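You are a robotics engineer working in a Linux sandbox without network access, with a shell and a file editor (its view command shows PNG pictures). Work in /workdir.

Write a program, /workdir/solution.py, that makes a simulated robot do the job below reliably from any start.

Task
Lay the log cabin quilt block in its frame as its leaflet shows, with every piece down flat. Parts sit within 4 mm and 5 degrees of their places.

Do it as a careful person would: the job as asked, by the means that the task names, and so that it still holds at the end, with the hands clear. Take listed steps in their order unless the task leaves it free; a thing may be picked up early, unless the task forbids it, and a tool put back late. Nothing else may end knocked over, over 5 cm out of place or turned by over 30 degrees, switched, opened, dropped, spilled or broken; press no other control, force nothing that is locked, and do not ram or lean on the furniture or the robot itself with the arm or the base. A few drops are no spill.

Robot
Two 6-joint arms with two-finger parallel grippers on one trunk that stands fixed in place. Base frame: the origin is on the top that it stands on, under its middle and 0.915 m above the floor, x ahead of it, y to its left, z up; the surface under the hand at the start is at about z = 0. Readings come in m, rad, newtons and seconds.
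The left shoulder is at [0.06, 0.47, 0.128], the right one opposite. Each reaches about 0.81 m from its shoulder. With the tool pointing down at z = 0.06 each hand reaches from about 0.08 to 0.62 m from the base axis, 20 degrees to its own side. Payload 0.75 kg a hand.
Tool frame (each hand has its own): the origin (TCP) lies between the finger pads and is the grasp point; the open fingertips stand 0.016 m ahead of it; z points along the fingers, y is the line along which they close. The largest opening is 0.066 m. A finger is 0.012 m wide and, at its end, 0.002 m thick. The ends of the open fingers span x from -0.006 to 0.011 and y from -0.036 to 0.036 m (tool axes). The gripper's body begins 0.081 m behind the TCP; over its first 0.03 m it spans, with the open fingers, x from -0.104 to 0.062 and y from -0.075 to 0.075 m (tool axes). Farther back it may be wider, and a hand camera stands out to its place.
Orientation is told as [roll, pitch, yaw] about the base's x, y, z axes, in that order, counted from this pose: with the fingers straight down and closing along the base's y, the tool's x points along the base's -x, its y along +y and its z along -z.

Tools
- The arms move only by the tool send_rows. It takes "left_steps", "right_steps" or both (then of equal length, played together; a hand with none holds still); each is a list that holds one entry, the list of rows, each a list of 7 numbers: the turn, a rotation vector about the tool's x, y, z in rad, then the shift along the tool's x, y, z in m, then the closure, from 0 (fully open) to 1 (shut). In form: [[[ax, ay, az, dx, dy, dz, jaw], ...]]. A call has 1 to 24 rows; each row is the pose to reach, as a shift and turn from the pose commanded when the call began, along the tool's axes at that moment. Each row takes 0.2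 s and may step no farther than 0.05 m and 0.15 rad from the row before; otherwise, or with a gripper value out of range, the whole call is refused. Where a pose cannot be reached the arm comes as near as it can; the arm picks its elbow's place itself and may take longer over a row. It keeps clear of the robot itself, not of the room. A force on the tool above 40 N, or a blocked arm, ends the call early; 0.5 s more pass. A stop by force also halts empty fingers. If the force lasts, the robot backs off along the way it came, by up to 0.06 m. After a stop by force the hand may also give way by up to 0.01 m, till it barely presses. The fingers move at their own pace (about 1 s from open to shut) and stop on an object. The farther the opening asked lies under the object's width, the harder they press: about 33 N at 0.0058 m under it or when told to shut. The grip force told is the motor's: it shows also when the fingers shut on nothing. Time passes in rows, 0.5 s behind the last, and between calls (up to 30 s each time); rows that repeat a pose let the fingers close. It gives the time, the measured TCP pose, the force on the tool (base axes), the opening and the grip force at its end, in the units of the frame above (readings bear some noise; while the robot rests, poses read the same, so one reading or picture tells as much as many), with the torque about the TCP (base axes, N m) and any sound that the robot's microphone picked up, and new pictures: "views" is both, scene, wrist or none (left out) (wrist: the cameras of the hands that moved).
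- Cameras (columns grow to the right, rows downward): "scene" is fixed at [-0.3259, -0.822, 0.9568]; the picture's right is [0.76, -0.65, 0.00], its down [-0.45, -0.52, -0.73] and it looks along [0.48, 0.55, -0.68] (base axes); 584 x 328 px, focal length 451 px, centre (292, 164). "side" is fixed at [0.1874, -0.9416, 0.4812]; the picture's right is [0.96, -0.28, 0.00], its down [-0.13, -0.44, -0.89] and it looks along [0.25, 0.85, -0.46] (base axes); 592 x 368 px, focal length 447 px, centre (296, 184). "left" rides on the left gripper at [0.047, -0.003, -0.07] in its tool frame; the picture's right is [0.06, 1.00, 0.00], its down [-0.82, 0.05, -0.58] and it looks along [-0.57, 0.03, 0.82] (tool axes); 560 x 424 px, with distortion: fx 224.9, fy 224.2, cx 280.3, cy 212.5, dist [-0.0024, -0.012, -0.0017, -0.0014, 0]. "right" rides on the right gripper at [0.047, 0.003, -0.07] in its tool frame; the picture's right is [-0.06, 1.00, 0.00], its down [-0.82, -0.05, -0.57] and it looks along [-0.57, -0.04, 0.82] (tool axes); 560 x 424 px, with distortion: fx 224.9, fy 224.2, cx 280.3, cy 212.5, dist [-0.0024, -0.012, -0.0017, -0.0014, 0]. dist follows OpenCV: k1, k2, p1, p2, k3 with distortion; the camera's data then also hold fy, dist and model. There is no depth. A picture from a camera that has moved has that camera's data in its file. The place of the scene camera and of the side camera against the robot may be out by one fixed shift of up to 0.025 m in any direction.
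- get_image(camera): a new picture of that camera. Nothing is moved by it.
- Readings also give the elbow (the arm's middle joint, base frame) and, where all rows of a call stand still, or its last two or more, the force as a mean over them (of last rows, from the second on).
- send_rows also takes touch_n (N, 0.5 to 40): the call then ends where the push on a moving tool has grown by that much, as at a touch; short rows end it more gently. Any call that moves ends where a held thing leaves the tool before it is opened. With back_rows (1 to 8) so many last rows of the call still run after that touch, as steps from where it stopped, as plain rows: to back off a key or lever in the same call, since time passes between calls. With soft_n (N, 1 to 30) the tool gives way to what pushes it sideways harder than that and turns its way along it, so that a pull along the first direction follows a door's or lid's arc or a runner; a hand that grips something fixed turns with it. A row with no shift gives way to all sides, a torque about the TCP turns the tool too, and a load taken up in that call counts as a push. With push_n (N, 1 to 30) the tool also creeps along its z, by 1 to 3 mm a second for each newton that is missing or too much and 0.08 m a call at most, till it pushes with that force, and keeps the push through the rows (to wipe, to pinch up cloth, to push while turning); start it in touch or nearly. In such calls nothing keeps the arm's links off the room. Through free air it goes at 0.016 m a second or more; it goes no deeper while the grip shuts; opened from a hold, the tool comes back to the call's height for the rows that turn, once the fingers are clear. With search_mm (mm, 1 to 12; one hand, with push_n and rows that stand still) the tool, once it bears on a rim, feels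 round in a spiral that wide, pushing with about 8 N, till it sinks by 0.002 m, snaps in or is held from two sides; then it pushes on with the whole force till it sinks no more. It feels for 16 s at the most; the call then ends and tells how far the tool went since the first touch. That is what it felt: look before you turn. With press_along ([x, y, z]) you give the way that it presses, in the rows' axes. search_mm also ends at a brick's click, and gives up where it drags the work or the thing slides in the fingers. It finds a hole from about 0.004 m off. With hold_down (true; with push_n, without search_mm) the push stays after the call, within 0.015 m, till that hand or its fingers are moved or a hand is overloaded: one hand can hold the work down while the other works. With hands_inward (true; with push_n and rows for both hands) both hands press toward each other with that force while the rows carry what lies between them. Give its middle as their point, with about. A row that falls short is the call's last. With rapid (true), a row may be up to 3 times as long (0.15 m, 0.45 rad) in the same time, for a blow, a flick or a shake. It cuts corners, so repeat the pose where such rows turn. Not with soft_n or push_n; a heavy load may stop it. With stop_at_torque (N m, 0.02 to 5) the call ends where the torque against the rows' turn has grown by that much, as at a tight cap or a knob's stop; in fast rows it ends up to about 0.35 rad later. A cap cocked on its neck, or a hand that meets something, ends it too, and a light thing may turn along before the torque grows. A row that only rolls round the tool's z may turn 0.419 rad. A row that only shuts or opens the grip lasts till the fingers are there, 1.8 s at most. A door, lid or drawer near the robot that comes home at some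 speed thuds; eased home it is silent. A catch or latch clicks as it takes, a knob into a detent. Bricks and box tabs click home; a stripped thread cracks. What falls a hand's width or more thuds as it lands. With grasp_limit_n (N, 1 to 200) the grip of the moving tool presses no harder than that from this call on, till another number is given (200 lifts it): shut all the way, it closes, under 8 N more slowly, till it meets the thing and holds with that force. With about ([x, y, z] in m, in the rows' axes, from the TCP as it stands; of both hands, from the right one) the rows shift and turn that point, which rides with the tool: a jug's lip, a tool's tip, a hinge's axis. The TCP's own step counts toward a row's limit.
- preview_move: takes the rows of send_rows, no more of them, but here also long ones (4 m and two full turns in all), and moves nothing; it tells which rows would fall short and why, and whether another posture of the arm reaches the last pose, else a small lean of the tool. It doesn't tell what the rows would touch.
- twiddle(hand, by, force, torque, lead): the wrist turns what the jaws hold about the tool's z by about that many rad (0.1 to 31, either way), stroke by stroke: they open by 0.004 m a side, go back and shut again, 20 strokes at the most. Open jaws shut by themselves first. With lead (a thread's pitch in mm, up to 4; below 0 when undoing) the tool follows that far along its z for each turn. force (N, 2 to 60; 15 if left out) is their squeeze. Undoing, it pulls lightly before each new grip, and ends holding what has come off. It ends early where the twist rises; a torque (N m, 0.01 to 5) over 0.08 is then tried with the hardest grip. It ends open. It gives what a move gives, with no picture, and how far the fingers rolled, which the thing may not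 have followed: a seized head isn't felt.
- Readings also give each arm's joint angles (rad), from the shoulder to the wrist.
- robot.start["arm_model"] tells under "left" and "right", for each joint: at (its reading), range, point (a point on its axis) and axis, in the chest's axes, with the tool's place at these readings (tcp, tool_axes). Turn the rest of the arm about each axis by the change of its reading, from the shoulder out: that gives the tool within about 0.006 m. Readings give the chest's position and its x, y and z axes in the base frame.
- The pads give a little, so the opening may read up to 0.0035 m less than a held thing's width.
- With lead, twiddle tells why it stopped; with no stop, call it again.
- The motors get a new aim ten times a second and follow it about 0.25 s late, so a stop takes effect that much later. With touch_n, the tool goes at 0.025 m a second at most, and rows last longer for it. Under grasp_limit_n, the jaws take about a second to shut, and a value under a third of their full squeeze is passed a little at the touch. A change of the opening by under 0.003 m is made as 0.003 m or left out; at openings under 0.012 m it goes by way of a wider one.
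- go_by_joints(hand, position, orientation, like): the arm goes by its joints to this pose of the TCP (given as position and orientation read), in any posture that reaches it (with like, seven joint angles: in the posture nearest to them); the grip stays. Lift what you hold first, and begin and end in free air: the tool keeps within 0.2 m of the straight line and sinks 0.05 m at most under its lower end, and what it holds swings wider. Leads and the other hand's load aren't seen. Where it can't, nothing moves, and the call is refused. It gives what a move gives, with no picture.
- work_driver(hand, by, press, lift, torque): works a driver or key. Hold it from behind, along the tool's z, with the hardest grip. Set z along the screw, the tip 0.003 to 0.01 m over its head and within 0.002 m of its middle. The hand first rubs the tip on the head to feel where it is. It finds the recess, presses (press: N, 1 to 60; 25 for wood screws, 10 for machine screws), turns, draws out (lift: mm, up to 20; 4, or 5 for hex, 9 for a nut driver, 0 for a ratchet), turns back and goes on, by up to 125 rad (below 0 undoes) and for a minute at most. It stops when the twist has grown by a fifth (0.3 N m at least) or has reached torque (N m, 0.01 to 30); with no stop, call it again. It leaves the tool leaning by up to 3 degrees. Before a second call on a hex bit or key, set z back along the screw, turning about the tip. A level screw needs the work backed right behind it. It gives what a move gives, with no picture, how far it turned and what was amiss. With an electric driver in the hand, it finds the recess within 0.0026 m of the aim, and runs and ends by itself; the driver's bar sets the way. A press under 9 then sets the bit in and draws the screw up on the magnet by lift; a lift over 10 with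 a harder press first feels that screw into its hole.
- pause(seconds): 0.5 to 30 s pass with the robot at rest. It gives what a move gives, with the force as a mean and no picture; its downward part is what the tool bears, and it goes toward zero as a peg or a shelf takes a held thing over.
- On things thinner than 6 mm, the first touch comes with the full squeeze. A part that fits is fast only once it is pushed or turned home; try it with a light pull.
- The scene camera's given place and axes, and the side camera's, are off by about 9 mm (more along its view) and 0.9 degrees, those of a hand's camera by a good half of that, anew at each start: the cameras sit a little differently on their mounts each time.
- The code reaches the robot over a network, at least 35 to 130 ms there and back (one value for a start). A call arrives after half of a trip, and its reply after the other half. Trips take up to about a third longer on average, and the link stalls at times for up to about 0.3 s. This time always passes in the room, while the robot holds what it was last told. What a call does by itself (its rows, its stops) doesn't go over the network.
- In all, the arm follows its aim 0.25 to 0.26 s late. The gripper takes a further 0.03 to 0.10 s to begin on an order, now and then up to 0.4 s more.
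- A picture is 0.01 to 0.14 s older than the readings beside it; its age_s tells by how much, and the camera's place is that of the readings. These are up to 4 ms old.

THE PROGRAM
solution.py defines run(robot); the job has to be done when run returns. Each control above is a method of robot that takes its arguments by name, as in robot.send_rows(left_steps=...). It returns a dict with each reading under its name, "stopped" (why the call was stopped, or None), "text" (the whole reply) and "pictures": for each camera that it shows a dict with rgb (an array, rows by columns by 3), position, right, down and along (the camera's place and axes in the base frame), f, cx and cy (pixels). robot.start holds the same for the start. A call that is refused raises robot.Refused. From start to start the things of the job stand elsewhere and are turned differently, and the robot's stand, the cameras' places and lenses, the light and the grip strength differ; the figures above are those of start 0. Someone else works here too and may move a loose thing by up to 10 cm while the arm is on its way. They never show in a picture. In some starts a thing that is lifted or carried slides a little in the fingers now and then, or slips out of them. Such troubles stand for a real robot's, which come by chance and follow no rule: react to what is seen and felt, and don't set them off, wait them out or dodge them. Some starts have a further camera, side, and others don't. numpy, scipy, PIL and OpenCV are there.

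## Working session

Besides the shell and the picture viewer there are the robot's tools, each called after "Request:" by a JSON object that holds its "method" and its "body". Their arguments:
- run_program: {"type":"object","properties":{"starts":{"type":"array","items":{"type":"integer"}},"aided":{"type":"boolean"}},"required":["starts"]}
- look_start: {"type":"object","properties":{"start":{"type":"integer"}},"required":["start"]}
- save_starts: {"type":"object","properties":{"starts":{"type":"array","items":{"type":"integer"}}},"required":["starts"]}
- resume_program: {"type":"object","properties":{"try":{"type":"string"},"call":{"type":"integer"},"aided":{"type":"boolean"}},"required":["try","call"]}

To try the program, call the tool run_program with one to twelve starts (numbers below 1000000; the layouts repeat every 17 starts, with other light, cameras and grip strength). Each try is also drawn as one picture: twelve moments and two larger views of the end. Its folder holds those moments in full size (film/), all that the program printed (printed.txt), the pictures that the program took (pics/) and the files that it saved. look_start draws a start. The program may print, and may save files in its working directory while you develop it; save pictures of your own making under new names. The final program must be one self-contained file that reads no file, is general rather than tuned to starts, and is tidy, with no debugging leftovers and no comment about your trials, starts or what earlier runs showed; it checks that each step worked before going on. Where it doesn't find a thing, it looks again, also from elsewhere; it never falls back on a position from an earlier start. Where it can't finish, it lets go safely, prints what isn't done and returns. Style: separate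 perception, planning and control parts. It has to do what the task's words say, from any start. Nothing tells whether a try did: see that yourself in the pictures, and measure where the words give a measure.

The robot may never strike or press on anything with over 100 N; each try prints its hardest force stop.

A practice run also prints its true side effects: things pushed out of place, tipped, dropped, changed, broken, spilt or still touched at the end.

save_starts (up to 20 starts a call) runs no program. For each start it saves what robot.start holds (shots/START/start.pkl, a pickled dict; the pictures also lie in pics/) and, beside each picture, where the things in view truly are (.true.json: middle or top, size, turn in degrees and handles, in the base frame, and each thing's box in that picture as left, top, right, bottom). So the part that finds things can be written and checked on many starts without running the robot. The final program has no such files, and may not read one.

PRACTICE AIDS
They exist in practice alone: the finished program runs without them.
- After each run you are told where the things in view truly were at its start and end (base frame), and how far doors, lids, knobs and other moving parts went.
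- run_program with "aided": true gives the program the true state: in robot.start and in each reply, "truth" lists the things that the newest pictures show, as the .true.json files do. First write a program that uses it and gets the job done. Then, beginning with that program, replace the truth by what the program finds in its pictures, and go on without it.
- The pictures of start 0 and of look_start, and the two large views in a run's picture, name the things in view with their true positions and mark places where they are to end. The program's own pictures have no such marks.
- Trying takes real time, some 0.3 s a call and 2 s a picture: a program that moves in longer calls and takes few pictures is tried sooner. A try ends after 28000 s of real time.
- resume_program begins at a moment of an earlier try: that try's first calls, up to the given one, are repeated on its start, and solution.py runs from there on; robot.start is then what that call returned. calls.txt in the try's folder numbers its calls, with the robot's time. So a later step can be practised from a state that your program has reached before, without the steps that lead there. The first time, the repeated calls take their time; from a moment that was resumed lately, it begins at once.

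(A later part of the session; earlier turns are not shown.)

```bash
cd /workdir; cat src/5_planning.py
```

```text
# ======================================================================================
# Planning
# ======================================================================================

CLEAR_HEIGHT = 62 * MM      # what travels stays above this at least
FARTHEST_GRIP = 0.40        # farther ahead the hand would meet what stands behind the work
NEAREST_VIEW = 0.155        # nearer, the hand's camera would meet the robot
NEAREST_LEAN = 0.28         # nearer, a hand that leans outward folds its arm up
SHALLOW_GRIP = 5.4 * MM     # so deep the fingers reach down a log beside a wall
STEEPEST_GRIP = 25 * DEG    # a hand that leans more would meet the piece's neighbours
LOOKOUTS = ((0.17, 0.05), (0.28, 0.06), (0.16, 0.22), (0.29, 0.22), (0.32, 0.4), (0.19, 0.42))     # ahead, aside
ATTEMPTS = 12               # per step


class Unfinished(Exception):
    """The job cannot be completed."""


class FrameLost(Mishap):
    """The frame has to be looked for from higher up."""


class BadGrip(Mishap):
    """The held piece has to be put down and taken anew."""


def flip_toward(aim, yaw, period):
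    """The turn by whole periods that brings the yaw nearest to the aim."""
    return spin(z=period * np.round((aim - yaw) / period))


# The middle's offset along the seat, the wider gap to the outer wall, the height of the higher
# end's underside, and how far that lies above the other's.
Misfit = namedtuple('Misfit', 'along gap height slant')


class Seat:
    """Where a piece lies once all before it are pushed outward, and the walls around it.

    Its x points to the end that goes in first, the one with the higher wall; side tells which way
    along its y the outer wall is, and is 0 for the hearth.
    """

    def __init__(self, piece, walls):
        """walls maps (axis, sign) to the distance and top of the free space's wall; it is updated."""
        self.size = length, width, height = piece.size
        self.period = piece.period
        along = int(abs(piece.place[0, 0]) < 0.5)
        across, side = 1 - along, int(np.sign(piece.place[1 - along, 3]))
        end = max((1, -1), key=lambda sign: walls[along, sign][1])
        self.first_wall, self.last_wall = walls[along, end][1], walls[along, -end][1]
        self.outer_wall = walls[across, side or 1][1]
        self.slack = walls[along, 1][0] + walls[along, -1][0] - length
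        centre = np.array([(walls[axis, 1][0] - walls[axis, -1][0]) / 2 for axis in (0, 1)])
        if side:
            centre[across] = side * (walls[across, side][0] - width / 2)
            walls[across, side] = (walls[across, side][0] - width, FLOOR + height)
        self.pose = level((*centre, 0), along * np.pi / 2 + (end < 0) * np.pi)
        self.side = side * np.sign(self.pose[across, 1])

    def at(self, along, outward, first_end, last_end):
        """A pose in the frame's axes: off the seat's middle, its ends' undersides at these heights."""
        return (self.pose @ shift(along, outward * self.side, (first_end + last_end) / 2)
                @ spin(y=np.arcsin((last_end - first_end) / self.size[0])) @ shift(z=self.size[2] / 2))

    def lowest(self, depth):
        """How low the piece's underside can go before fingers that hold it so deep meet the wall."""
        return max(FLOOR + 1 * MM, self.outer_wall + 2.2 * MM + depth - self.size[2])

    def way_in(self, lowest):
        """The poses that lead from above the seat to between its walls, and last down to the lowest.

        A log dips one end in, well clear of the walls, and slides up to that end's wall; that
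        brings the other end clear, so it can go down level.  The hearth goes straight down.
        """
        within = max(lowest, self.last_wall - 5 * MM)
        if not self.side:
            return [self.at(0, 0, height, height) for height in (self.first_wall + 3 * MM, within, lowest)]
        first, last = self.first_wall - 4.5 * MM, self.last_wall + 3.5 * MM
        back, ahead, inward = self.slack / 2 - 4.5 * MM, 3 * MM - self.slack / 2, -4 * MM
        return [self.at(back, inward, first + 9.5 * MM, last + 9.5 * MM), self.at(back, inward, first, last),
                self.at(ahead, inward, first, last), self.at(ahead, inward, within, within),
                self.at(ahead, inward, lowest, lowest)]

    def misfit(self, placement):
        """How a piece at a pose in the frame's axes is off the seat."""
        placement = inv(self.pose) @ placement
        ends = apply(placement @ flip_toward(0, yaw_of(placement), self.period),
                     np.array([(1, 0, -1), (-1, 0, -1)]) * self.size / 2)
        gaps = -ends[:, 1] * self.side if self.side else abs(ends[:, 1])
        return Misfit(abs(ends[:, 0].mean()), gaps.max(), ends[:, 2].max(), np.ptp(ends[:, 2]))

    def holds(self, placement):
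        """Whether a piece at that pose in the frame's axes is laid."""
        misfit = self.misfit(placement)
        return (misfit.height < FLOOR + 3 * MM and misfit.along < self.slack / 2 + 1.5 * MM
                and misfit.gap < (1.5 if self.side else 3) * MM)


Grasp = namedtuple('Grasp', 'merit room tool opening depth')


def finger_room(opening):
    """Points that fill the lower part of both fingers, in the tool frame."""
    up, along, out, side = np.meshgrid(np.arange(0, 41, 5) * MM, (0, 0.5, 1), (0, 0.5, 1), (1, -1))
    return np.stack([-4.75 * MM - 0.37 * up + along * (9.5 * MM + 0.57 * up),
                     side * (opening / 2 + out * (3.1 * MM + 0.43 * up)), FINGERTIP - up], -1).reshape(-1, 3)


def hold_along(piece, placement):
    """Where along its x the piece is best taken: at its middle, unless that is too far ahead."""
    return np.clip(min(0, FARTHEST_GRIP - placement[0, 3]) * placement[0, 0], -piece.size[0] / 4, piece.size[0] / 4)


def grasp_for(scene, chain, piece, pictures, way=(0, 0, 0)):
    """The grasp, for the piece shifted by a way, that is as deep, as near the middle and as wide open as
    the neighbours allow, both the known ones and those that only the pictures show.  It leans with the
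    piece as far as the arm can."""
    length, width, height = piece.size
    flip = flip_toward(yaw_of(pictures[-1].tool @ FINGERS_DOWN), yaw_of(piece.pose), piece.period)
    placement = shift(*way) @ piece.pose @ flip
    best = hold_along(piece, placement)
    others = [along for along in np.linspace(-0.35, 0.35, 11) * (length - 10 * MM)
              if apply(placement, (along, 0, 0))[0] < FARTHEST_GRIP]
    for steepest in np.linspace(STEEPEST_GRIP, 0, 6):
        righting = turn(unit(np.cross(placement[2, :3], (0, 0, -1))) * max(0, tilt_of(placement) - steepest))
        if chain.reaches(placement @ pose(rotation=righting) @ shift(z=height / 2 + 30 * MM) @ FINGERS_DOWN):
            break
    depths, plays = (min(11 * MM, 0.6 * height), 6 * MM), (8 * MM, 5 * MM, 3 * MM)
    if piece.snags:         # something unknown, such as a tray's lip, is close by
        depths, plays = [SHALLOW_GRIP], [3.5 * MM]
    options = []
    for along, depth, play in product([best] + others, depths, plays):
        tool = placement @ pose((along, 0, 0), righting) @ shift(z=height / 2 + FINGERTIP - depth) @ FINGERS_DOWN
        opening = min(width + 2 * play, Arm.WIDEST)
        fingers = apply(tool, finger_room(opening))
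        room = min(scene.clearance(fingers, but=piece), 2.5 * MM)
        doubt = max(scene.clutter(picture, fingers) for picture in pictures)
        merit = 10 * room + depth + play - 0.2 * abs(along - best) - ramp(doubt, 0.03, 0.12) * 40 * MM
        options.append(Grasp(merit, room, tool, opening, depth))
    return max(options, key=itemgetter(0))


def drag_for(scene, chain, piece, picture):
    """The way by which to drag the piece, if the fingers have no room beside it; else None.  Where it is
    not known what is in their way, that leads toward the frame, next time from it, and past it if need be."""
    too_low = piece.pose[2, 3] + piece.size[2] / 2 < TRAY_LIP + 3.5 * MM     # to be taken above a tray's lip
    stuck = piece.snags >= (1 if too_low else 2)
    here = grasp_for(scene, chain, piece, [picture])
    if here.room > -1 * MM and not stuck:
        return None
    lengthways, sideways = unit(here.tool[:3, :2].T * (1, 1, 0))
    sideways *= np.copysign(1, sideways @ difference(scene.frame.pose, piece.pose)[:3]) * (1 if piece.snags % 2 else -1)
    steps = product(range(-160, 161, 40), [10]) if stuck else product([0], (12, 8, 4, -4, -8, -12))
    options = []
    for along, across in np.array(list(steps)) * MM:
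        way = along * lengthways + across * sideways
        if not along or NEAREST_VIEW < piece.pose[0, 3] + way[0] < FARTHEST_GRIP - 30 * MM:
            lifted = apply(piece.pose, piece.points(25)) + way + (0, 0, piece.size[2] / 2)
            crowding = min(scene.clearance(lifted, but=piece), 0)
            merit = grasp_for(scene, chain, piece, [picture], way).merit
            options.append((merit + 3 * crowding + 0.2 * across - 0.1 * abs(along), way))
    merit, way = max(options, key=itemgetter(0))
    return way if stuck or merit > here.merit + 10 * MM else None


class Hand:
    """An arm with its camera."""

    def __init__(self, robot, side):
        self.arm = Arm(robot, side)
        self.camera = HandCamera(robot.start, self.arm.calibration)
        self.outward = 1 if side == 'left' else -1
        self.easy_yaw = -30 * DEG * self.outward
        self.home = self.station(0.2, 0.22) if side == 'left' else self.station(0.24, 0.37)
        self.parked = False

    def station(self, ahead, aside, height=0.3):
        return self.arm.chain.drawn_in(shift(ahead, aside * self.outward, height) @ FINGERS_DOWN)

    def easiest(self, piece, placement, grip=FINGERS_DOWN):
        """The turn of the piece into itself that spares the wrist, for a pose and a grip."""
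        return flip_toward(self.easy_yaw, yaw_of(placement @ inv(grip) @ FINGERS_DOWN), piece.period)

    def reaches(self, piece, placement):
        """Whether it can carry the piece to above that pose."""
        return self.arm.chain.reaches(shift(*placement[:2, 3], CLEAR_HEIGHT + piece.size[2] + 8 * MM) @ FINGERS_DOWN)


class Job:
    JOLT = spread(0.8, 0, 0, 0.4)       # how far the loose frame slides at a touch

    def __init__(self, robot):
        self.left, self.right = self.hands = Hand(robot, 'left'), Hand(robot, 'right')
        self.scene = Scene([hand.arm.calibration for hand in self.hands])
        walls = {(axis, sign): (OPENING, RIM_TOP) for axis in (0, 1) for sign in (1, -1)}
        self.seats = {piece: Seat(piece, walls) for piece in self.scene.pieces}
        self.active = self.right    # the hand that moved last
        self.holder = None          # the hand that holds scene.held
        self.grip = None            # that piece's pose in its tool frame
        self.origin = None          # where it was taken from
        self.flip = None            # and which way round it is to be put down

    # ---- getting about ----

    def rise(self, hand, tool):
        """How far the hand has to rise from a pose to pass over the work with what it holds."""
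        lowest = tool[2, 3] - FINGERTIP - 10 * MM
        if hand is self.holder:
            lowest = apply(tool @ self.grip, self.scene.held.points())[:, 2].min()
        return max(0, max(CLEAR_HEIGHT, self.scene.highest() + 7 * MM) - lowest)

    def aloft(self, hand, tool):
        return hand.arm.chain.drawn_in(shift(z=self.rise(hand, tool)) @ tool)

    def travel(self, hand, goal):
        """Goes up, over and down to the goal, the other hand having made way."""
        for other in self.hands:
            if other is not hand:
                self.park(other)
        self.active, hand.parked = hand, False
        self._fly(hand, goal)

    def _fly(self, hand, goal):
        low = [tool for tool in (hand.arm.tool, goal) if self.rise(hand, tool) > 4 * MM]
        hand.arm.move(*(self.aloft(hand, tool) for tool in low), goal)

    def park(self, hand):
        if not hand.parked:
            self._fly(hand, hand.home)
            hand.parked = True

    # ---- looking ----

    def picture(self, hand):
        """A new picture.  If the hand holds a piece, it also tells how the piece sits."""
        picture = hand.camera.picture(hand.arm.photograph())
        self.scene.enter(picture)
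        if hand is self.holder:
            self.check_hold()
            grip = self.scene.follow_held(picture, self.grip)
            if grip is None:
                raise BadGrip(f'the {self.scene.held.name} is not seen in the fingers')
            self.grip = grip
        return picture

    def see_frame(self, picture, *unsettled):
        scene = self.scene
        if not scene.follow_frame(picture, *unsettled):
            scene.unsettle(scene.frame, spread(5, 0, 0, 2))
            if not scene.follow_frame(picture, *unsettled, anew=True):
                raise FrameLost('the frame is not where it was')

    def see_piece(self, hand, piece, own):
        """Looks at a piece that may have shifted by a spread.  Gives the picture."""
        scene, picture = self.scene, self.picture(hand)
        if scene.by_frame(piece.pose):
            self.see_frame(picture, piece)
        scene.unsettle(piece, own)
        if not scene.follow_piece(picture, piece):
            piece.lose()
            raise Mishap(f'the {piece.name} is not where it was')
        scene.recognise(picture, piece)
        return picture

    def find_frame(self, hand):
        for ahead, aside in ((0.19, 0.05), (0.28, 0.12), (0.19, 0.22), (0.3, 0.3)):
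            self.travel(hand, hand.station(ahead, aside, 0.25))
            if self.scene.find_frame(self.picture(hand)):
                return
        raise Unfinished('the frame is not to be found')

    def calibrate(self, hand):
        for aside in (0.05, 0.2, 0.3):
            hand.arm.set_fingers(25 * MM, wait=False)
            self.travel(hand, hand.station(0.19, aside, 0.25))
            narrow = hand.arm.photograph()
            hand.arm.set_fingers(Arm.WIDEST)
            if hand.camera.calibrate([narrow, hand.arm.photograph()]):
                return
        raise Unfinished(f'the {hand.arm.side} camera does not show the fingers')

    def survey(self, hand):
        """Gets to know the hand's camera, the frame and the pieces on the hand's own tray."""
        self.calibrate(hand)
        self.find_frame(hand)
        self.park(hand)
        self.scene.find_missing(self.picture(hand))

    def hover(self, hand, piece, placement):
        """Goes to where all of the piece shows, if it lies at that pose."""
        length, _, height = piece.size
        over = level(placement[:3, 3], yaw_of(placement @ hand.easiest(piece, placement)))
        view = over @ shift(-max(0, length / 2 - 25 * MM), 0, height / 2 + 66 * MM) @ FINGERS_DOWN
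        self.travel(hand, self.aloft(hand, shift(x=min(0, FARTHEST_GRIP - view[0, 3])) @ view))

    def spot(self, hand, piece):
        """Whether the piece shows from where the hand is; what is doubtful gets a closer look."""
< truncated lines 301-344 >
...seat[1, 3] * hand.outward > -0.05

    def hand_for(self, piece):
        able = [hand for hand in (self.right, self.left) if hand.reaches(piece, piece.pose)]
        if not able:
            raise Unfinished(f'the {piece.name} is out of reach')
        return max(able, key=lambda hand: self.can_go_on(hand, piece))

    def look_over(self, hand, piece):
        hand.arm.set_fingers(piece.size[1] + 16 * MM, wait=False)
        self.hover(hand, piece, piece.pose)
        return self.see_piece(hand, piece, piece.freedom(2, 2, 0.5, 0))

    def drag(self, hand, piece, way):
        """Presses the shut fingers on the piece and drags it by a way, and by as much more as the arm yields."""
        arm = hand.arm
        top = apply(piece.pose, (hold_along(piece, piece.pose), 0, piece.size[2] / 2))
        touching = level(top - way / 3, yaw_of(arm.tool @ FINGERS_DOWN)) @ shift(z=FINGERTIP) @ FINGERS_DOWN
        pressing = shift(z=-4 * MM) @ touching
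        arm.set_fingers(0)
        arm.move(shift(z=10 * MM) @ touching, within=1.5 * MM)
        arm.move(pressing, shift(*way + 3 * MM * unit(way)) @ pressing, pace=Arm.GENTLE)
        arm.move(shift(z=10 * MM) @ arm.tool, pace=Arm.GENTLE)
        piece.pose = shift(*way) @ piece.pose
        self.scene.unsettle(piece, piece.freedom(2, 4, 0, 0))
        if self.scene.by_frame(piece.pose):
            self.scene.unsettle(self.scene.frame, 3 * self.JOLT)

    def reach_down(self, hand, piece, grasp):
        """Lowers the open fingers around the piece."""
        arm = hand.arm
        if abs(arm.opening - grasp.opening) > 3 * MM:
            arm.set_fingers(grasp.opening)
        arm.move(grasp.tool @ shift(z=-grasp.depth - 4 * MM), pace=Arm.SLOW)
        if self.scene.by_frame(piece.pose):
            self.scene.unsettle(self.scene.frame, self.JOLT / 2)
        arm.move(grasp.tool, pace=Arm.GENTLE)
        if difference(arm.tool, grasp.tool)[2] > 3.5 * MM:
            raise Mishap(f'the fingers do not get down beside the {piece.name}')
        arm.settle(grasp.tool, within=1 * MM)

    def pick(self, hand, piece):
        arm, scene = hand.arm, self.scene
        picture = self.look_over(hand, piece)
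        way = drag_for(scene, arm.chain, piece, picture)
        if way is not None:
            self.drag(hand, piece, way)
            picture = self.look_over(hand, piece)
        grasp = grasp_for(scene, arm.chain, piece, [picture])
        arm.move(grasp.tool @ shift(z=-grasp.depth - 10 * MM))
        closer = self.see_piece(hand, piece, piece.freedom(0.5, 0.5, 0, 0))
        grasp = grasp_for(scene, arm.chain, piece, [picture, closer])
        self.origin = piece.pose
        if piece.footing is None:
            yaw = wrap(yaw_of(piece.pose), piece.period)
            piece.footing = level(piece.pose[:3, 3] - (0, 0, piece.size[2] / 2), yaw)
        piece.snags += 1
        self.reach_down(hand, piece, grasp)
        self.take(hand, piece)
        piece.snags = 0
        arm.move(self.aloft(hand, arm.tool), pace=Arm.SLOW)
        self.check_hold()

    def take(self, hand, piece):
        """Shuts the fingers on the piece, which brings it into their middle and square to them."""
        grip = inv(hand.arm.tool) @ piece.pose
        side = grip[:3, abs(grip[1, :2]).argmax()]
        self.grip = displaced(grip, np.r_[0, -grip[1, 3], 0, np.cross(side, (0, np.sign(side[1]), 0))])
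        self.holder, self.scene.held = hand, piece
        piece.on_frame = False
        hand.arm.set_fingers(piece.size[1] - 7 * MM)
        self.check_hold()

    def holds(self):
        return -4.5 * MM < self.holder.arm.opening - self.scene.held.size[1] < 2 * MM

    def check_hold(self):
        if not self.holds():
            raise Mishap(f'the {self.scene.held.name} is not in the fingers')

    def let_go(self, base, play=6 * MM):
        """Opens the fingers, so that the piece settles on the height base."""
        arm, piece = self.holder.arm, self.scene.held
        placement = arm.tool @ self.grip
        self.scene.put(piece, level((*placement[:2, 3], base + piece.size[2] / 2), yaw_of(placement)),
                       piece.freedom(1.5, 1.5, 0, 0), arm)
        self.holder = self.scene.held = None
        arm.set_fingers(piece.size[1] + 2 * play)

    def give_up_hold(self, play):
        """Opens the fingers a little, not knowing where the piece will be found."""
        arm, piece = self.holder.arm, self.scene.held
        piece.pose = arm.tool @ self.grip
        piece.lose()
        self.holder = self.scene.held = None
        arm.set_fingers(arm.opening + 2 * play)

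    def standing(self):
        """The held piece's pose over a place, the way round that it is held."""
        piece = self.scene.held
        return shift(z=piece.size[2] / 2) @ flip_toward(0, yaw_of(inv(self.grip) @ FINGERS_DOWN), piece.period)

    def set_down(self):
        """Puts the held piece on a free place, or else back to where it was taken from."""
        hand, piece = self.holder, self.scene.held
        place = self.free_place(hand, piece)
        rest = self.origin if place is None else place @ self.standing()
        tool = shift(z=1 * MM) @ rest @ inv(self.grip)
        self.travel(hand, self.aloft(hand, tool))
        hand.arm.move(tool, pace=Arm.SLOW)
        self.let_go(rest[2, 3] - piece.size[2] / 2)

    def tool_for(self, placement):
        """The tool's pose that brings the held piece to a pose in the frame's axes."""
        return self.scene.frame.pose @ placement @ self.flip @ inv(self.grip)

    def line_up(self, hand, placement, within):
        """Brings the held piece from behind, where the frame shows best, to a pose above it."""
        self.flip = hand.easiest(self.scene.held, self.scene.frame.pose @ placement, self.grip)
        tool = self.tool_for(placement)
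        behind = tool @ shift(x=60 * MM)
        behind[0, 3] = max(behind[0, 3], min(tool[0, 3], NEAREST_VIEW))
        self.travel(hand, self.aloft(hand, behind))
        for _ in range(6):
            self.see_frame(self.picture(hand))
            miss = difference(self.tool_for(placement), hand.arm.tool)
            if max(abs(miss[:3]).max(), abs(miss[3:]).max() * self.scene.held.size[0] / 2) < within:
                return
            hand.arm.move(self.tool_for(placement), pace=Arm.SLOW, within=within * 0.6)
        raise Mishap(f'the {self.scene.held.name} does not line up')

    def way_in(self, piece):
        seat = self.seats[piece]
        return seat.way_in(seat.lowest(piece.size[2] / 2 - apply(inv(self.grip), (0, 0, FINGERTIP))[2]))

    def held_misfit(self, hand, piece):
        """Looks how the held piece is off its seat, after it may have touched the frame."""
        self.scene.unsettle(self.scene.frame, self.JOLT)
        self.see_frame(self.picture(hand))
        return self.seats[piece].misfit(inv(self.scene.frame.pose) @ hand.arm.tool @ self.grip)

    def ease(self, hand, piece, *placements):
        """Moves the held piece gently through poses in the frame's axes.  Gives its misfit."""
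        hand.arm.move(*map(self.tool_for, placements), pace=Arm.GENTLE)
        misfit = self.held_misfit(hand, piece)
        if misfit.height > self.seats[piece].misfit(placements[-1]).height + 3.5 * MM:
            raise Mishap(f'the {piece.name} does not go down')
        return misfit

    def push_out(self, hand, piece):
        """Lets the log settle, takes it by its very top, so that the fingers clear the outer wall,
        and slides it to that wall."""
        arm, seat = hand.arm, self.seats[piece]
        self.let_go(FLOOR, play=2 * MM)
        excess = FLOOR + piece.size[2] - apply(arm.tool, (0, 0, FINGERTIP))[2] - SHALLOW_GRIP
        if abs(excess) > 1.1 * MM:
            arm.move(shift(z=excess) @ arm.tool, pace=Arm.GENTLE)
        self.take(hand, piece)
        if self.held_misfit(hand, piece).slant > (2.6 if seat.last_wall == RIM_TOP else 4.5) * MM:
            raise Mishap(f'an end of the {piece.name} is caught on the wall')
        for push in (1.5 * MM, 2 * MM, 3 * MM):
            if self.ease(hand, piece, seat.at(0, push, FLOOR, FLOOR)).gap < 0.7 * MM:
                break

    def insert(self, hand, piece):
        """Lowers the held piece into its seat and lets go."""
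        is_log = bool(self.seats[piece].side)
        self.line_up(hand, self.way_in(piece)[0], (2.5 if is_log else 1.3) * MM)
        self.ease(hand, piece, *self.way_in(piece)[1:-1])
        hand.arm.move(self.tool_for(self.way_in(piece)[-1]), pace=Arm.GENTLE)
        if is_log:
            self.push_out(hand, piece)
        self.let_go(FLOOR)
        self.scene.unsettle(self.scene.frame, self.JOLT)

    def hand_on(self, hand, piece):
        """Rests the piece where both hands reach it: on the first log, or else beside the frame.  The
        second log would hardly show on the first, so it goes on the frame's floor."""
        frame, (first, second) = self.scene.frame, self.scene.pieces[:2]
        spots = [(-45 * MM, FLOOR)] * (piece is second) + [(5 * MM, FLOOR + first.size[2])] * first.laid
        spots.append((55 * MM, 0))
        for outward, base in spots:
            rest = self.seats[first].at(0, outward, base, base) @ shift(z=(piece.size[2] - first.shape[2]) / 2)
            if all(each.reaches(piece, frame.pose @ rest) for each in self.hands):
                self.line_up(hand, shift(z=20 * MM) @ rest, 3 * MM)
                hand.arm.move(self.tool_for(shift(z=5 * MM) @ rest), self.tool_for(shift(z=0.5 * MM) @ rest),
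                              pace=2 * Arm.GENTLE)
                self.let_go(base)
                self.scene.unsettle(frame, self.JOLT)
                return
        raise Unfinished(f'the {piece.name} cannot be handed on')

    def turn_over(self, hand, piece):
        """Stands the held piece on an edge and tips it outward onto its next face."""
        arm, out, (_, width, height) = hand.arm, hand.outward, piece.size
        place = self.free_place(hand, piece)
        edge = place @ shift(np.clip(NEAREST_LEAN - place[0, 3], 0, 25 * MM), -out * height / 2, -1.5 * MM)
        tipped = edge @ spin(x=-out * 50 * DEG) @ shift(y=-out * width / 2) @ self.standing()
        self.travel(hand, self.aloft(hand, tipped @ inv(self.grip)))
        self.picture(hand)
        tool = tipped @ inv(self.grip)
        arm.move(shift(z=10 * MM) @ tool, pace=Arm.SLOW, within=1.5 * MM)
        arm.move(tool, pace=Arm.GENTLE)
        self.give_up_hold(play=1.7 * MM)
        tool = shift(*place[:3, :3] @ (0, out * 18 * MM, 3 * MM)) @ tool
        arm.move(tool, tool @ shift(z=-50 * MM), pace=2 * Arm.GENTLE)

    def seated(self, piece):
        return (piece.on_frame and not piece.overturned
                and self.seats[piece].holds(inv(self.scene.frame.pose) @ piece.pose))

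    def check(self, hand, piece):
        """Looks whether the piece lies flat in its seat."""
        self.hover(hand, piece, piece.pose)
        picture = self.see_piece(hand, piece, piece.freedom(0.5, 0.5, 2, 2))
        if not self.seated(piece):
            raise Mishap(f'the {piece.name} does not sit well')
        flat = level((*piece.pose[:2, 3], FLOOR + piece.size[2] / 2), yaw_of(piece.pose))
        self.scene.put(piece, flat, piece.freedom(0.5, 0.4, 0, 0), picture)
        piece.laid = True

    # ---- the whole ----

    def lay(self, piece):
        """Takes the piece from wherever it is to its seat, by way of the other hand if need be."""
        for _ in range(9):
            if self.holder is None:
                if piece.pose is None:
                    self.search(piece)
                if self.seated(piece):
                    return self.check(self.active, piece)
                self.pick(self.hand_for(piece), piece)
            if not self.can_go_on(self.holder, piece):
                self.hand_on(self.holder, piece)
            elif piece.overturned:
                self.turn_over(self.holder, piece)
            else:
                self.insert(self.holder, piece)
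                return self.check(self.active, piece)
        raise Mishap(f'the {piece.name} does not get upright into a hand that reaches its seat')

    def recover(self, mishap):
        """Gets back to a state from which a step can begin."""
        stopped = [hand for hand in self.hands if hand.arm.command is None]
        if stopped:
            for hand in sorted(self.hands, key=lambda hand: hand not in stopped):   # a stop shifts both commands
                hand.arm.regain(self.rise(hand, hand.arm.tool), hand.easy_yaw + np.array([-90, 90]) * DEG)
        for hand in stopped:
            self.scene.forget_around(hand.arm.tool)     # what it met may not be where it was seen
        if self.holder and not self.holds():
            self.give_up_hold(play=4 * MM)
        if self.holder and isinstance(mishap, (BadGrip, OutOfReach)):
            self.set_down()
        if isinstance(mishap, FrameLost):
            self.find_frame(self.active)

    def persist(self, step, *arguments):
        """Does a step, and does it again after each mishap."""
        mishap = None
        for _ in range(ATTEMPTS):
            try:
                self.recover(mishap)
                return step(*arguments)
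            except Mishap as trouble:
                print(f'Mishap: {trouble}.')
                mishap = trouble
        raise Unfinished(mishap)

    def inspect(self):
        """Looks over the finished block until it has seen every piece in it."""
        hand, unseen = self.right, self.scene.pieces
        hand.arm.set_fingers(Arm.WIDEST, wait=False)
        for back, aside in ((0.06, 0), (0.02, 0.05), (0.02, -0.05)):
            self.travel(hand, hand.arm.chain.drawn_in(self.scene.frame.pose @ shift(-back, aside, 0.22) @ FINGERS_DOWN))
            picture = self.picture(hand)
            self.see_frame(picture)
            unseen = [piece for piece in unseen if not (self.scene.shows(picture, piece) and self.seated(piece))]
            if not unseen:
                return
        for piece in unseen:
            piece.laid = False
        raise Unfinished('the last look does not show every piece in its seat')

    def work(self):
        for hand in (self.right, self.left):
            self.persist(self.survey, hand)
        for piece in self.scene.pieces:
            self.persist(self.lay, piece)
        self.persist(self.inspect)

    def leave(self):
        if self.holder:
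            self.set_down()
        for hand in self.hands:
            self.park(hand)


def run(robot):
    job = Job(robot)
    try:
        job.work()
        print('The quilt block is laid.')
    except Unfinished as reason:
        missing = ', '.join(piece.name for piece in job.scene.pieces if not piece.laid)
        print(f'Not done, as {reason}.  Not laid: {missing or "nothing"}.')
    try:
        job.persist(job.leave)
    except Unfinished as reason:
        print(f'The hands are not clear, as {reason}.')
```

```bash
cd /workdir; sed -n 298,348p src/5_planning.py; cat src/3_scene.py
```

```text
    def spot(self, hand, piece):
        """Whether the piece shows from where the hand is; what is doubtful gets a closer look."""
        scene, picture = self.scene, self.picture(hand)
        scene.find_missing(picture)
        if piece.pose is None and scene.find_anyhow(picture, piece, ends=0, share=0.6):
            glimpse, piece.pose = piece.pose, None
            if hand.reaches(piece, glimpse):
                self.hover(hand, piece, glimpse)
                picture = self.picture(hand)
                if scene.by_frame(glimpse):
                    self.see_frame(picture)
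                scene.find_closely(picture, piece, glimpse)
        return piece.pose is not None

    def search(self, piece):
        """Looks over the table, first where the piece was last, until it is found."""
        near = [hand for hand in self.hands if piece.trace is not None and hand.reaches(piece, piece.trace)]
        for hand in sorted(self.hands, key=lambda hand: (hand not in near, hand is not self.active)):
            stations = [hand.home] + [hand.station(*place, 0.22) for place in LOOKOUTS]
            if hand in near:
                ahead, aside = piece.trace[:2, 3] * (1, hand.outward)
                stations.insert(0, hand.station(np.clip(ahead - 0.03, 0.16, 0.34), aside, 0.18))
            for station in stations:
                hand.arm.set_fingers(Arm.WIDEST, wait=False)
                self.travel(hand, station)
                if self.spot(hand, piece):
                    return
        raise Unfinished(f'the {piece.name} is not to be found')

    # ---- taking and putting ----

    def seat_of(self, piece):
        return self.scene.frame.pose @ self.seats[piece].pose

    def free_place(self, hand, piece):
        """The outermost place on the hand's tray that is known to be free, if there is one."""
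        places = [each.footing for each in self.scene.pieces
                  if each.footing is not None and (each.laid or each is piece) and hand.reaches(piece, each.footing)]
        return max(places, key=lambda place: place[1, 3] * hand.outward, default=None)

    def can_go_on(self, hand, piece):
        """Whether the hand gets to where the piece goes next, and not far across, where it is unsteady."""
        if piece.overturned:
            return self.free_place(hand, piece) is not None
        seat = self.seat_of(piece)
        return hand.reaches(piece, seat) and seat[1, 3] * hand.outward > -0.05

    def hand_for(self, piece):
        able = [hand for hand in (self.right, self.left) if hand.reaches(piece, piece.pose)]
        if not able:


class HandCamera:
    """Turns the robot's replies into pictures, once it knows how it sits on the hand."""

    def __init__(self, start, calibration):
        self.calibration, self.side = calibration, calibration.chain.side
        data = start['pictures'][self.side]
        axes = Rotation.from_matrix(np.c_[data['right'], data['down'], data['along']]).as_matrix()
        self.mount = inv(read_tool(start, self.side) @ Calibration.PADS) @ pose(data['position'], axes)
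        self.white = table_white(data['rgb'])

    def picture(self, reply):
        picture = Picture(reply['pictures'][self.side], self.white, self.calibration,
                          self.calibration.chain.angles_in(reply), self.mount)
        picture.hide_fingers(reply[self.side + '_opening'])
        return picture

    def calibrate(self, replies):
        self.white = np.median([table_white(reply['pictures'][self.side]['rgb']) for reply in replies], axis=0)
        views = [(self.picture(reply), reply[self.side + '_opening']) for reply in replies]
        mount, share = calibrate_mount(views, self.mount)
        if share > 0.7:
            self.mount = mount
        return share > 0.7


class TopView:
    """What a picture shows, laid out as seen from straight above, for matching outlines."""

    def __init__(self, picture, step):
        self.picture, self.step = picture, step
        eye, ahead = picture.camera[:3, 3], picture.camera[:3, 2]
        axis = self._axis(max(0.3, 1.1 * eye[2]))
        self.grid = eye[:2] + eye[2] * ahead[:2] + np.dstack(np.meshgrid(axis, axis, indexing='ij'))

    def _axis(self, radius):
        return np.arange(-(radius // self.step), radius // self.step + 1) * self.step

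    def layer(self, image, height):
        return sample(image, self.picture.project(np.dstack([self.grid, np.full(self.grid.shape[:2], height)])))

    def matches(self, terms, radius, period, count):
        """The best (score, position, yaw) in the work area for a sum of terms (layer, stencil(x, y), weight)."""
        x, y = np.meshgrid(self._axis(radius), self._axis(radius), indexing='ij')
        yaws = np.arange(-period / 2, period / 2, 5 * DEG)
        scores = np.zeros((len(yaws),) + self.grid.shape[:2], np.float32)
        for score, cos, sin in zip(scores, np.cos(yaws), np.sin(yaws)):
            for layer, stencil, weight in terms:
                kernel = np.float32(stencil(abs(cos * x + sin * y), abs(cos * y - sin * x)))
                score += cv2.filter2D(layer, -1, weight * kernel / kernel.sum(), borderType=cv2.BORDER_CONSTANT)
        ahead, aside = np.moveaxis(self.grid, 2, 0)
        best = scores.max(0) * (WORK_DEPTH[0] < ahead) * (ahead < WORK_DEPTH[1]) * (abs(aside) < WORK_WIDTH)
        peaks = np.argwhere((best == cv2.dilate(best, np.ones((9, 9)))) & (best > 0.25))
        return [(best[row, column], self.grid[row, column], yaws[scores[:, row, column].argmax()])
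                for row, column in sorted(peaks, key=lambda peak: -best[tuple(peak)])[:count]]


def frame_candidates(picture):
    """Poses at which a square of dark rim shows, the camera being a little higher or lower."""
    def band(inner, outer):
        return lambda x, y: (inner <= np.maximum(x, y)) & (np.maximum(x, y) < outer)

    view, eye, found = TopView(picture, 4 * MM), picture.camera[:3, 3], []
    for scale in (0.93, 1, 1.07):
        rim, wood = (view.layer(picture.likeness(material) * picture.clear, eye[2] - scale * (eye[2] - RIM_TOP))
                     for material in ('rim', 'wood'))
        terms = [(rim, band(OPENING, OUTSIDE), 1), (rim, band(OUTSIDE + 6 * MM, OUTSIDE + 20 * MM), -0.5),
                 (rim, band(OPENING - 20 * MM, OPENING - 6 * MM), -0.5), (wood, band(0, OPENING), 0.3)]
        found += [(score, level((*eye[:2] + (position - eye[:2]) / scale, 0), yaw))
                  for score, position, yaw in view.matches(terms, 0.19, np.pi / 2, 1)]
    return [placement for _, placement in sorted(found, key=lambda match: -match[0])]


def piece_candidates(picture, piece, base, bodies):
    """Poses at which the piece's colour fills its outline, if it lies at the height base.  A pale piece
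    also stands out by being lighter than what is around it."""
    unexplained = picture.clear.copy()
    for body in bodies:
        if body.boxes[0].material == piece.colour:
            cv2.fillPoly(unexplained, [np.int32(picture.outline(body))], 0)
    if (picture.likeness(piece.colour) * unexplained).sum() < 80:
        return []
    view = TopView(picture, 3 * MM)
    length, width, height = piece.size
    levels = (base + 0.2 * height, base + height)
    clear = np.minimum(*(view.layer(unexplained, z) for z in levels))
    filled = np.minimum(*(view.layer(picture.likeness(piece.colour), z) for z in levels)) * clear

    def inside(x, y, margin=0.0):
        return (x < length / 2 + margin) & (y < width / 2 + margin)

    lightness = 2 * (piece.colour in PALE) * view.layer(picture.lightness * picture.clear, base + height)
    around = filled + 0.3 * (1 - clear) + lightness
    terms = [(1.5 * filled - 0.5 * clear + lightness, inside, 1),
             (around, lambda x, y: inside(x, y, 12 * MM) & (y > width / 2 + 3 * MM), -0.5),
             (around, lambda x, y: inside(x, y, 12 * MM) & (x > length / 2 + 3 * MM) & (y < width / 2), -0.5)]
    return [level((*position, base + height / 2), yaw)
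            for _, position, yaw in view.matches(terms, length / 2 + 25 * MM, np.pi, 3)]


class Scene:
    """Where the frame and the pieces are.  Each picture refines that and the arms' calibration."""

    NEARBY = 0.08       # how far a calibration's remainder holds

    def __init__(self, calibrations):
        self.frame = Frame()
        self.pieces = [Piece(entry) for entry in PATTERN]
        self.held = None
        self.belief = Belief([*calibrations, self.frame, *self.pieces])
        for calibration in calibrations:
            self.belief.loosen({calibration: np.diag(Calibration.SPREAD)})
        self._viewpoints = {}

    def bodies(self):
        return [body for body in [self.frame] + self.pieces if body.pose is not None and body is not self.held]

    def on_frame(self):
        return [body for body in self.bodies() if body.on_frame]

    def unsettle(self, body, own):
        self.belief.unsettle(body, own, self.on_frame() if body is self.frame else ())

    def put(self, piece, placement, own, witness):
        """Notes the piece at a new pose, which a picture or an arm tells within a spread."""
        self.belief.put(piece, placement, own, witness)
        piece.on_frame = self.by_frame(placement, within=0)

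    def by_frame(self, placement, within=45 * MM):
        return (self.frame.pose is not None and
                abs(apply(inv(self.frame.pose), placement[:3, 3])[:2]).max() < OUTSIDE + within)

    def forget_around(self, tool):
        for piece in self.pieces:
            if piece in self.bodies() and not piece.on_frame and norm(difference(piece.pose, tool)[:2]) < 0.2:
                piece.lose()

    def enter(self, picture):
        """Lets the calibration's remainder fade with the way from that camera's last picture."""
        calibration = picture.calibration
        step = difference(picture.tool, self._viewpoints.get(calibration, picture.tool))
        self._viewpoints[calibration] = picture.tool
        kept = np.ones(Calibration.UNKNOWNS)
        kept[Calibration.REMAINDER] = 0.95 * np.exp(-(norm(step[:3]) + 0.1 * norm(step[3:])) / self.NEARBY)
        calibration.estimate = calibration.estimate * kept
        self.belief.fade(calibration, kept)
        self.belief.loosen({calibration: np.diag(np.sqrt(1 - kept ** 2) * Calibration.SPREAD)})
        picture.place()

    def follow_frame(self, picture, *unsettled, anew=False):
        """Aligns the frame and what rests on it, but for the unsettled pieces, with the picture.
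        Tells whether they are there: anew the picture has to prove that, else only not to gainsay it."""
        group = [body for body in self.on_frame() if body not in unsettled]
        fit = Fit(self.belief, picture, self.bodies(), group).search(*group).refine()
        support = fit.support(*group)
        length, share = (500, 0.75) if anew else (120, 0.5)
        confirmed = support.length > length and support.edges > max(share, 1.15 - support.colour)
        return fit.conclude(confirmed) or (support.length < 180 and not anew)

    def _fit_alone(self, picture, piece, guess, own):
        """Aligns the piece's edges with the picture, leaving all else as it is."""
        bodies = [body for body in self.bodies() if body is not piece] + [piece]
        return Fit(Belief([piece]).put(piece, guess, own), picture, bodies, [piece]).search(piece).refine()

    def _follow_print(self, picture, piece):
        """Aligns the piece by its print, if that shows near by, and then by its edges."""
        placement = piece.print.locate(picture, piece.pose) if piece.print else None
        if placement is not None:
            self._fit_alone(picture, piece, placement, piece.freedom(0.6, 0.4, 0.8, 1.2))
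        return placement is not None

    def follow_piece(self, picture, piece):
        """Aligns the piece with the picture, and tells whether it is about where it was."""
        if self._follow_print(picture, piece):
            self.put(piece, piece.pose, piece.freedom(0.5, 0.3, 0.7, 0.7), picture)
            return True
        fit = Fit(self.belief, picture, self.bodies(), [piece]).search(piece).refine()
        return fit.conclude(fit.support(piece).confirms(ends=1, share=0.6))

    def follow_held(self, picture, grip):
        """The held piece's pose in the tool frame, or None if it is not about where grip says.  If no end
        shows in a second grip either, that is put down to the light, not to a slide."""
        piece = self.held
        piece.pose = picture.tool @ grip
        if not self._follow_print(picture, piece):
            fit = self._fit_alone(picture, piece, piece.pose, piece.freedom(1, 0.7, 2, 2))
            if not fit.support(piece).confirms(ends=0 if piece.retaken else 1, share=0.6):
                piece.retaken = True
                return None
        picture.hide_piece(piece)
        return inv(picture.tool) @ piece.pose

    def shows(self, picture, piece):
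        """Whether the piece's top is in view and has its colour."""
        pixels = picture.project(apply(piece.pose, (np.mgrid[-0.4:0.4:9j, -0.3:0.3:3j, 0.5:1].reshape(3, -1).T
                                                    * piece.size)))
        bodies = self.bodies()
        mine = faces_seen(picture, bodies, pixels) == face_label(bodies.index(piece), piece.colour, 2, 1)
        pixels = pixels[mine & (sample(picture.clear, pixels) > 0.99)]
        return len(pixels) > 3 and sample(picture.likeness(piece.colour), pixels).mean() > 0.4

    def highest(self):
        return max([RIM_TOP] + [apply(piece.pose, piece.points())[:, 2].max()
                                for piece in self.bodies() if piece is not self.frame])

    def clearance(self, points, but, traces=True):
        """How far the points keep from the table, from the bodies and from where lost pieces were last."""
        places = {piece: piece.trace for piece in self.pieces if traces and piece.pose is None}
        places.update({body: body.pose for body in self.bodies()})
        return min([points[:, 2].min()] +
                   [(abs(apply(inv(place), points) - box.centre) - box.half).max(1).min()
                    for body, place in places.items() if body is not but and place is not None for box in body.boxes])

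    def clutter(self, picture, points):
        """The share of the points at which the picture shows a piece's colour, but the model no piece."""
        pixels = picture.project(points)
        free = (faces_seen(picture, self.bodies(), pixels) < 0) * sample(picture.clear * picture.tinted, pixels)
        colours = {piece.colour for piece in self.pieces if not piece.laid}
        return np.mean(free * np.max([sample(picture.likeness(colour), pixels) for colour in colours], axis=0))

    def find_frame(self, picture):
        """Looks for the frame all over the picture; what rests on it goes along."""
        frame = self.frame
        before = {body: body.pose for body in self.on_frame()}
        last = before.get(frame, pose())
        for candidate in frame_candidates(picture):
            frame.pose = level(candidate[:3, 3], yaw_of(last) + wrap(yaw_of(candidate) - yaw_of(last), np.pi / 2))
            for body in before:
                body.pose = frame.pose @ inv(last) @ before[body]
            self.unsettle(frame, spread(8, 0, 0, 3))
            if self.follow_frame(picture, anew=True):
                return True
        frame.pose = None
        for body in before:
            body.pose = before[body]
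        return False

    def _candidates(self, picture, piece, base, glimpse):
        """Level poses at the height base where the piece may be; if it has been glimpsed, only near there.
        On a piece of its own colour it yields no candidate, so where it fell is one."""
        found, hint = piece_candidates(picture, piece, base, self.bodies()), glimpse
        if glimpse is not None:
            found = [each for each in found if norm(difference(each, glimpse)[:2]) < 40 * MM + piece.size[0] / 5]
        elif base > RIM_TOP:
            hint = piece.trace
        return found + ([] if hint is None else [level((*hint[:2, 3], base + piece.size[2] / 2), yaw_of(hint))])

    def _could_rest(self, piece):
        points = apply(piece.pose, piece.points(25))
        return (self.clearance(points, but=piece, traces=False) > -4 * MM
                and self.clearance(points, but=piece) < TRAY_LIP + 4 * MM)

    def _find(self, picture, piece, glimpse, turns, bases, own, ends, share):
        """Notes the piece at the possible pose that fits best, if that is confirmed.  The fits begin at
        the candidates for the heights in bases; turns tells per posture how it may be turned there."""
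        fits = []
        piece.print = None
        for posture in turns:
            piece.pose, piece.posture = None, posture
            candidates = [each for base in bases for each in self._candidates(picture, piece, base, glimpse)]
            for candidate, change in product(candidates, turns[posture]):
                support = self._fit_alone(picture, piece, candidate @ change, own).support(piece)
                if support.confirms(ends, share) and self._could_rest(piece):
                    fits.append((support.merit - 0.05 * abs(np.sin(2 * tilt_of(piece.pose))), piece.pose, posture))
        piece.pose, piece.posture = None, FLAT
        if fits:
            _, placement, piece.posture = max(fits, key=itemgetter(0))
            self.put(piece, placement, own / 2, picture)
        return bool(fits)

    def find_on_tray(self, picture, piece, ends, glimpse=None):
        """Looks for the piece, lying flat on a tray."""
        own = piece.freedom(6, 5, 6, 0)
        return self._find(picture, piece, glimpse, {FLAT: [pose()]}, [TRAY_FLOOR], own, ends, share=0.8)

    def find_missing(self, picture):
        """Looks for all that are missing.  What may be a part of a missing longer log is only a trace."""
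        missing = set()
        for piece in self.pieces:
            if piece.pose is None:
                if piece.tumbles or not self.find_on_tray(picture, piece, ends=2):
                    missing.add(piece.colour)
                elif piece.colour in missing:
                    piece.lose()

    def find_anyhow(self, picture, piece, ends, share, glimpse=None):
        """Looks for the piece, leaning or on any face.  A log that is about as high as wide would be taken
        for lying on its side too easily, so that is tried only once its top is known."""
        length, width, height = piece.shape
        steps = range(8) if piece.tumbles or abs(width - height) > 3 * MM else (0, 1, -1)
        rolls = [spin(x=step * np.pi / 8) for step in steps]
        if length == width:
            turns = {FLAT: rolls + [spin(z=np.pi / 2) @ roll for roll in rolls]}
        else:
            pitch = np.arcsin(35 * MM / length)     # one end rests on other pieces
            turns = {FLAT: rolls + [spin(y=sign * pitch) @ roll for sign in (1, -1) for roll in rolls[::4]]}
            if length < 4 * width:
                turns[ON_END] = [spin(z=step * np.pi / 4) for step in range(4)]
        bases = np.array([5, 18, 31, 44]) * MM
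        found = self._find(picture, piece, glimpse, turns, bases, spread(5, 6, 9, 4), ends, share)
        if found and piece.posture == FLAT:
            quarters = max(range(4), key=lambda count: (piece.pose @ spin(x=count * np.pi / 2))[2, 2])
            piece.pose, piece.posture = piece.pose @ spin(x=quarters * np.pi / 2), (FLAT, ON_SIDE)[quarters % 2]
        return found

    def find_closely(self, picture, piece, glimpse):
        """Looks for the piece in a picture from just above where it was glimpsed."""
        if self.find_on_tray(picture, piece, ends=1, glimpse=glimpse) and self.recognise(picture, piece):
            return
        if self.find_anyhow(picture, piece, ends=1, share=0.8, glimpse=glimpse):
            self.recognise(picture, piece)

    def recognise(self, picture, piece):
        """Gets to know the face of the piece that is up, and tells whether that is its top."""
        if piece.tumbles:
            upright = piece.pose @ shift(z=(piece.size[2] - piece.shape[2]) / 2)
            for yaw in np.arange(0, 2 * np.pi, piece.top.period):
                placement = piece.top.locate(picture, upright @ spin(z=yaw))
                if placement is not None:
                    piece.pose, piece.print, piece.posture, piece.tumbles = placement, piece.top, FLAT, 0
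                    break
        piece.print = piece.print or Print(picture, piece)
        if not piece.tumbles and piece.posture == FLAT:
            piece.top = piece.print
        return not piece.tumbles
```

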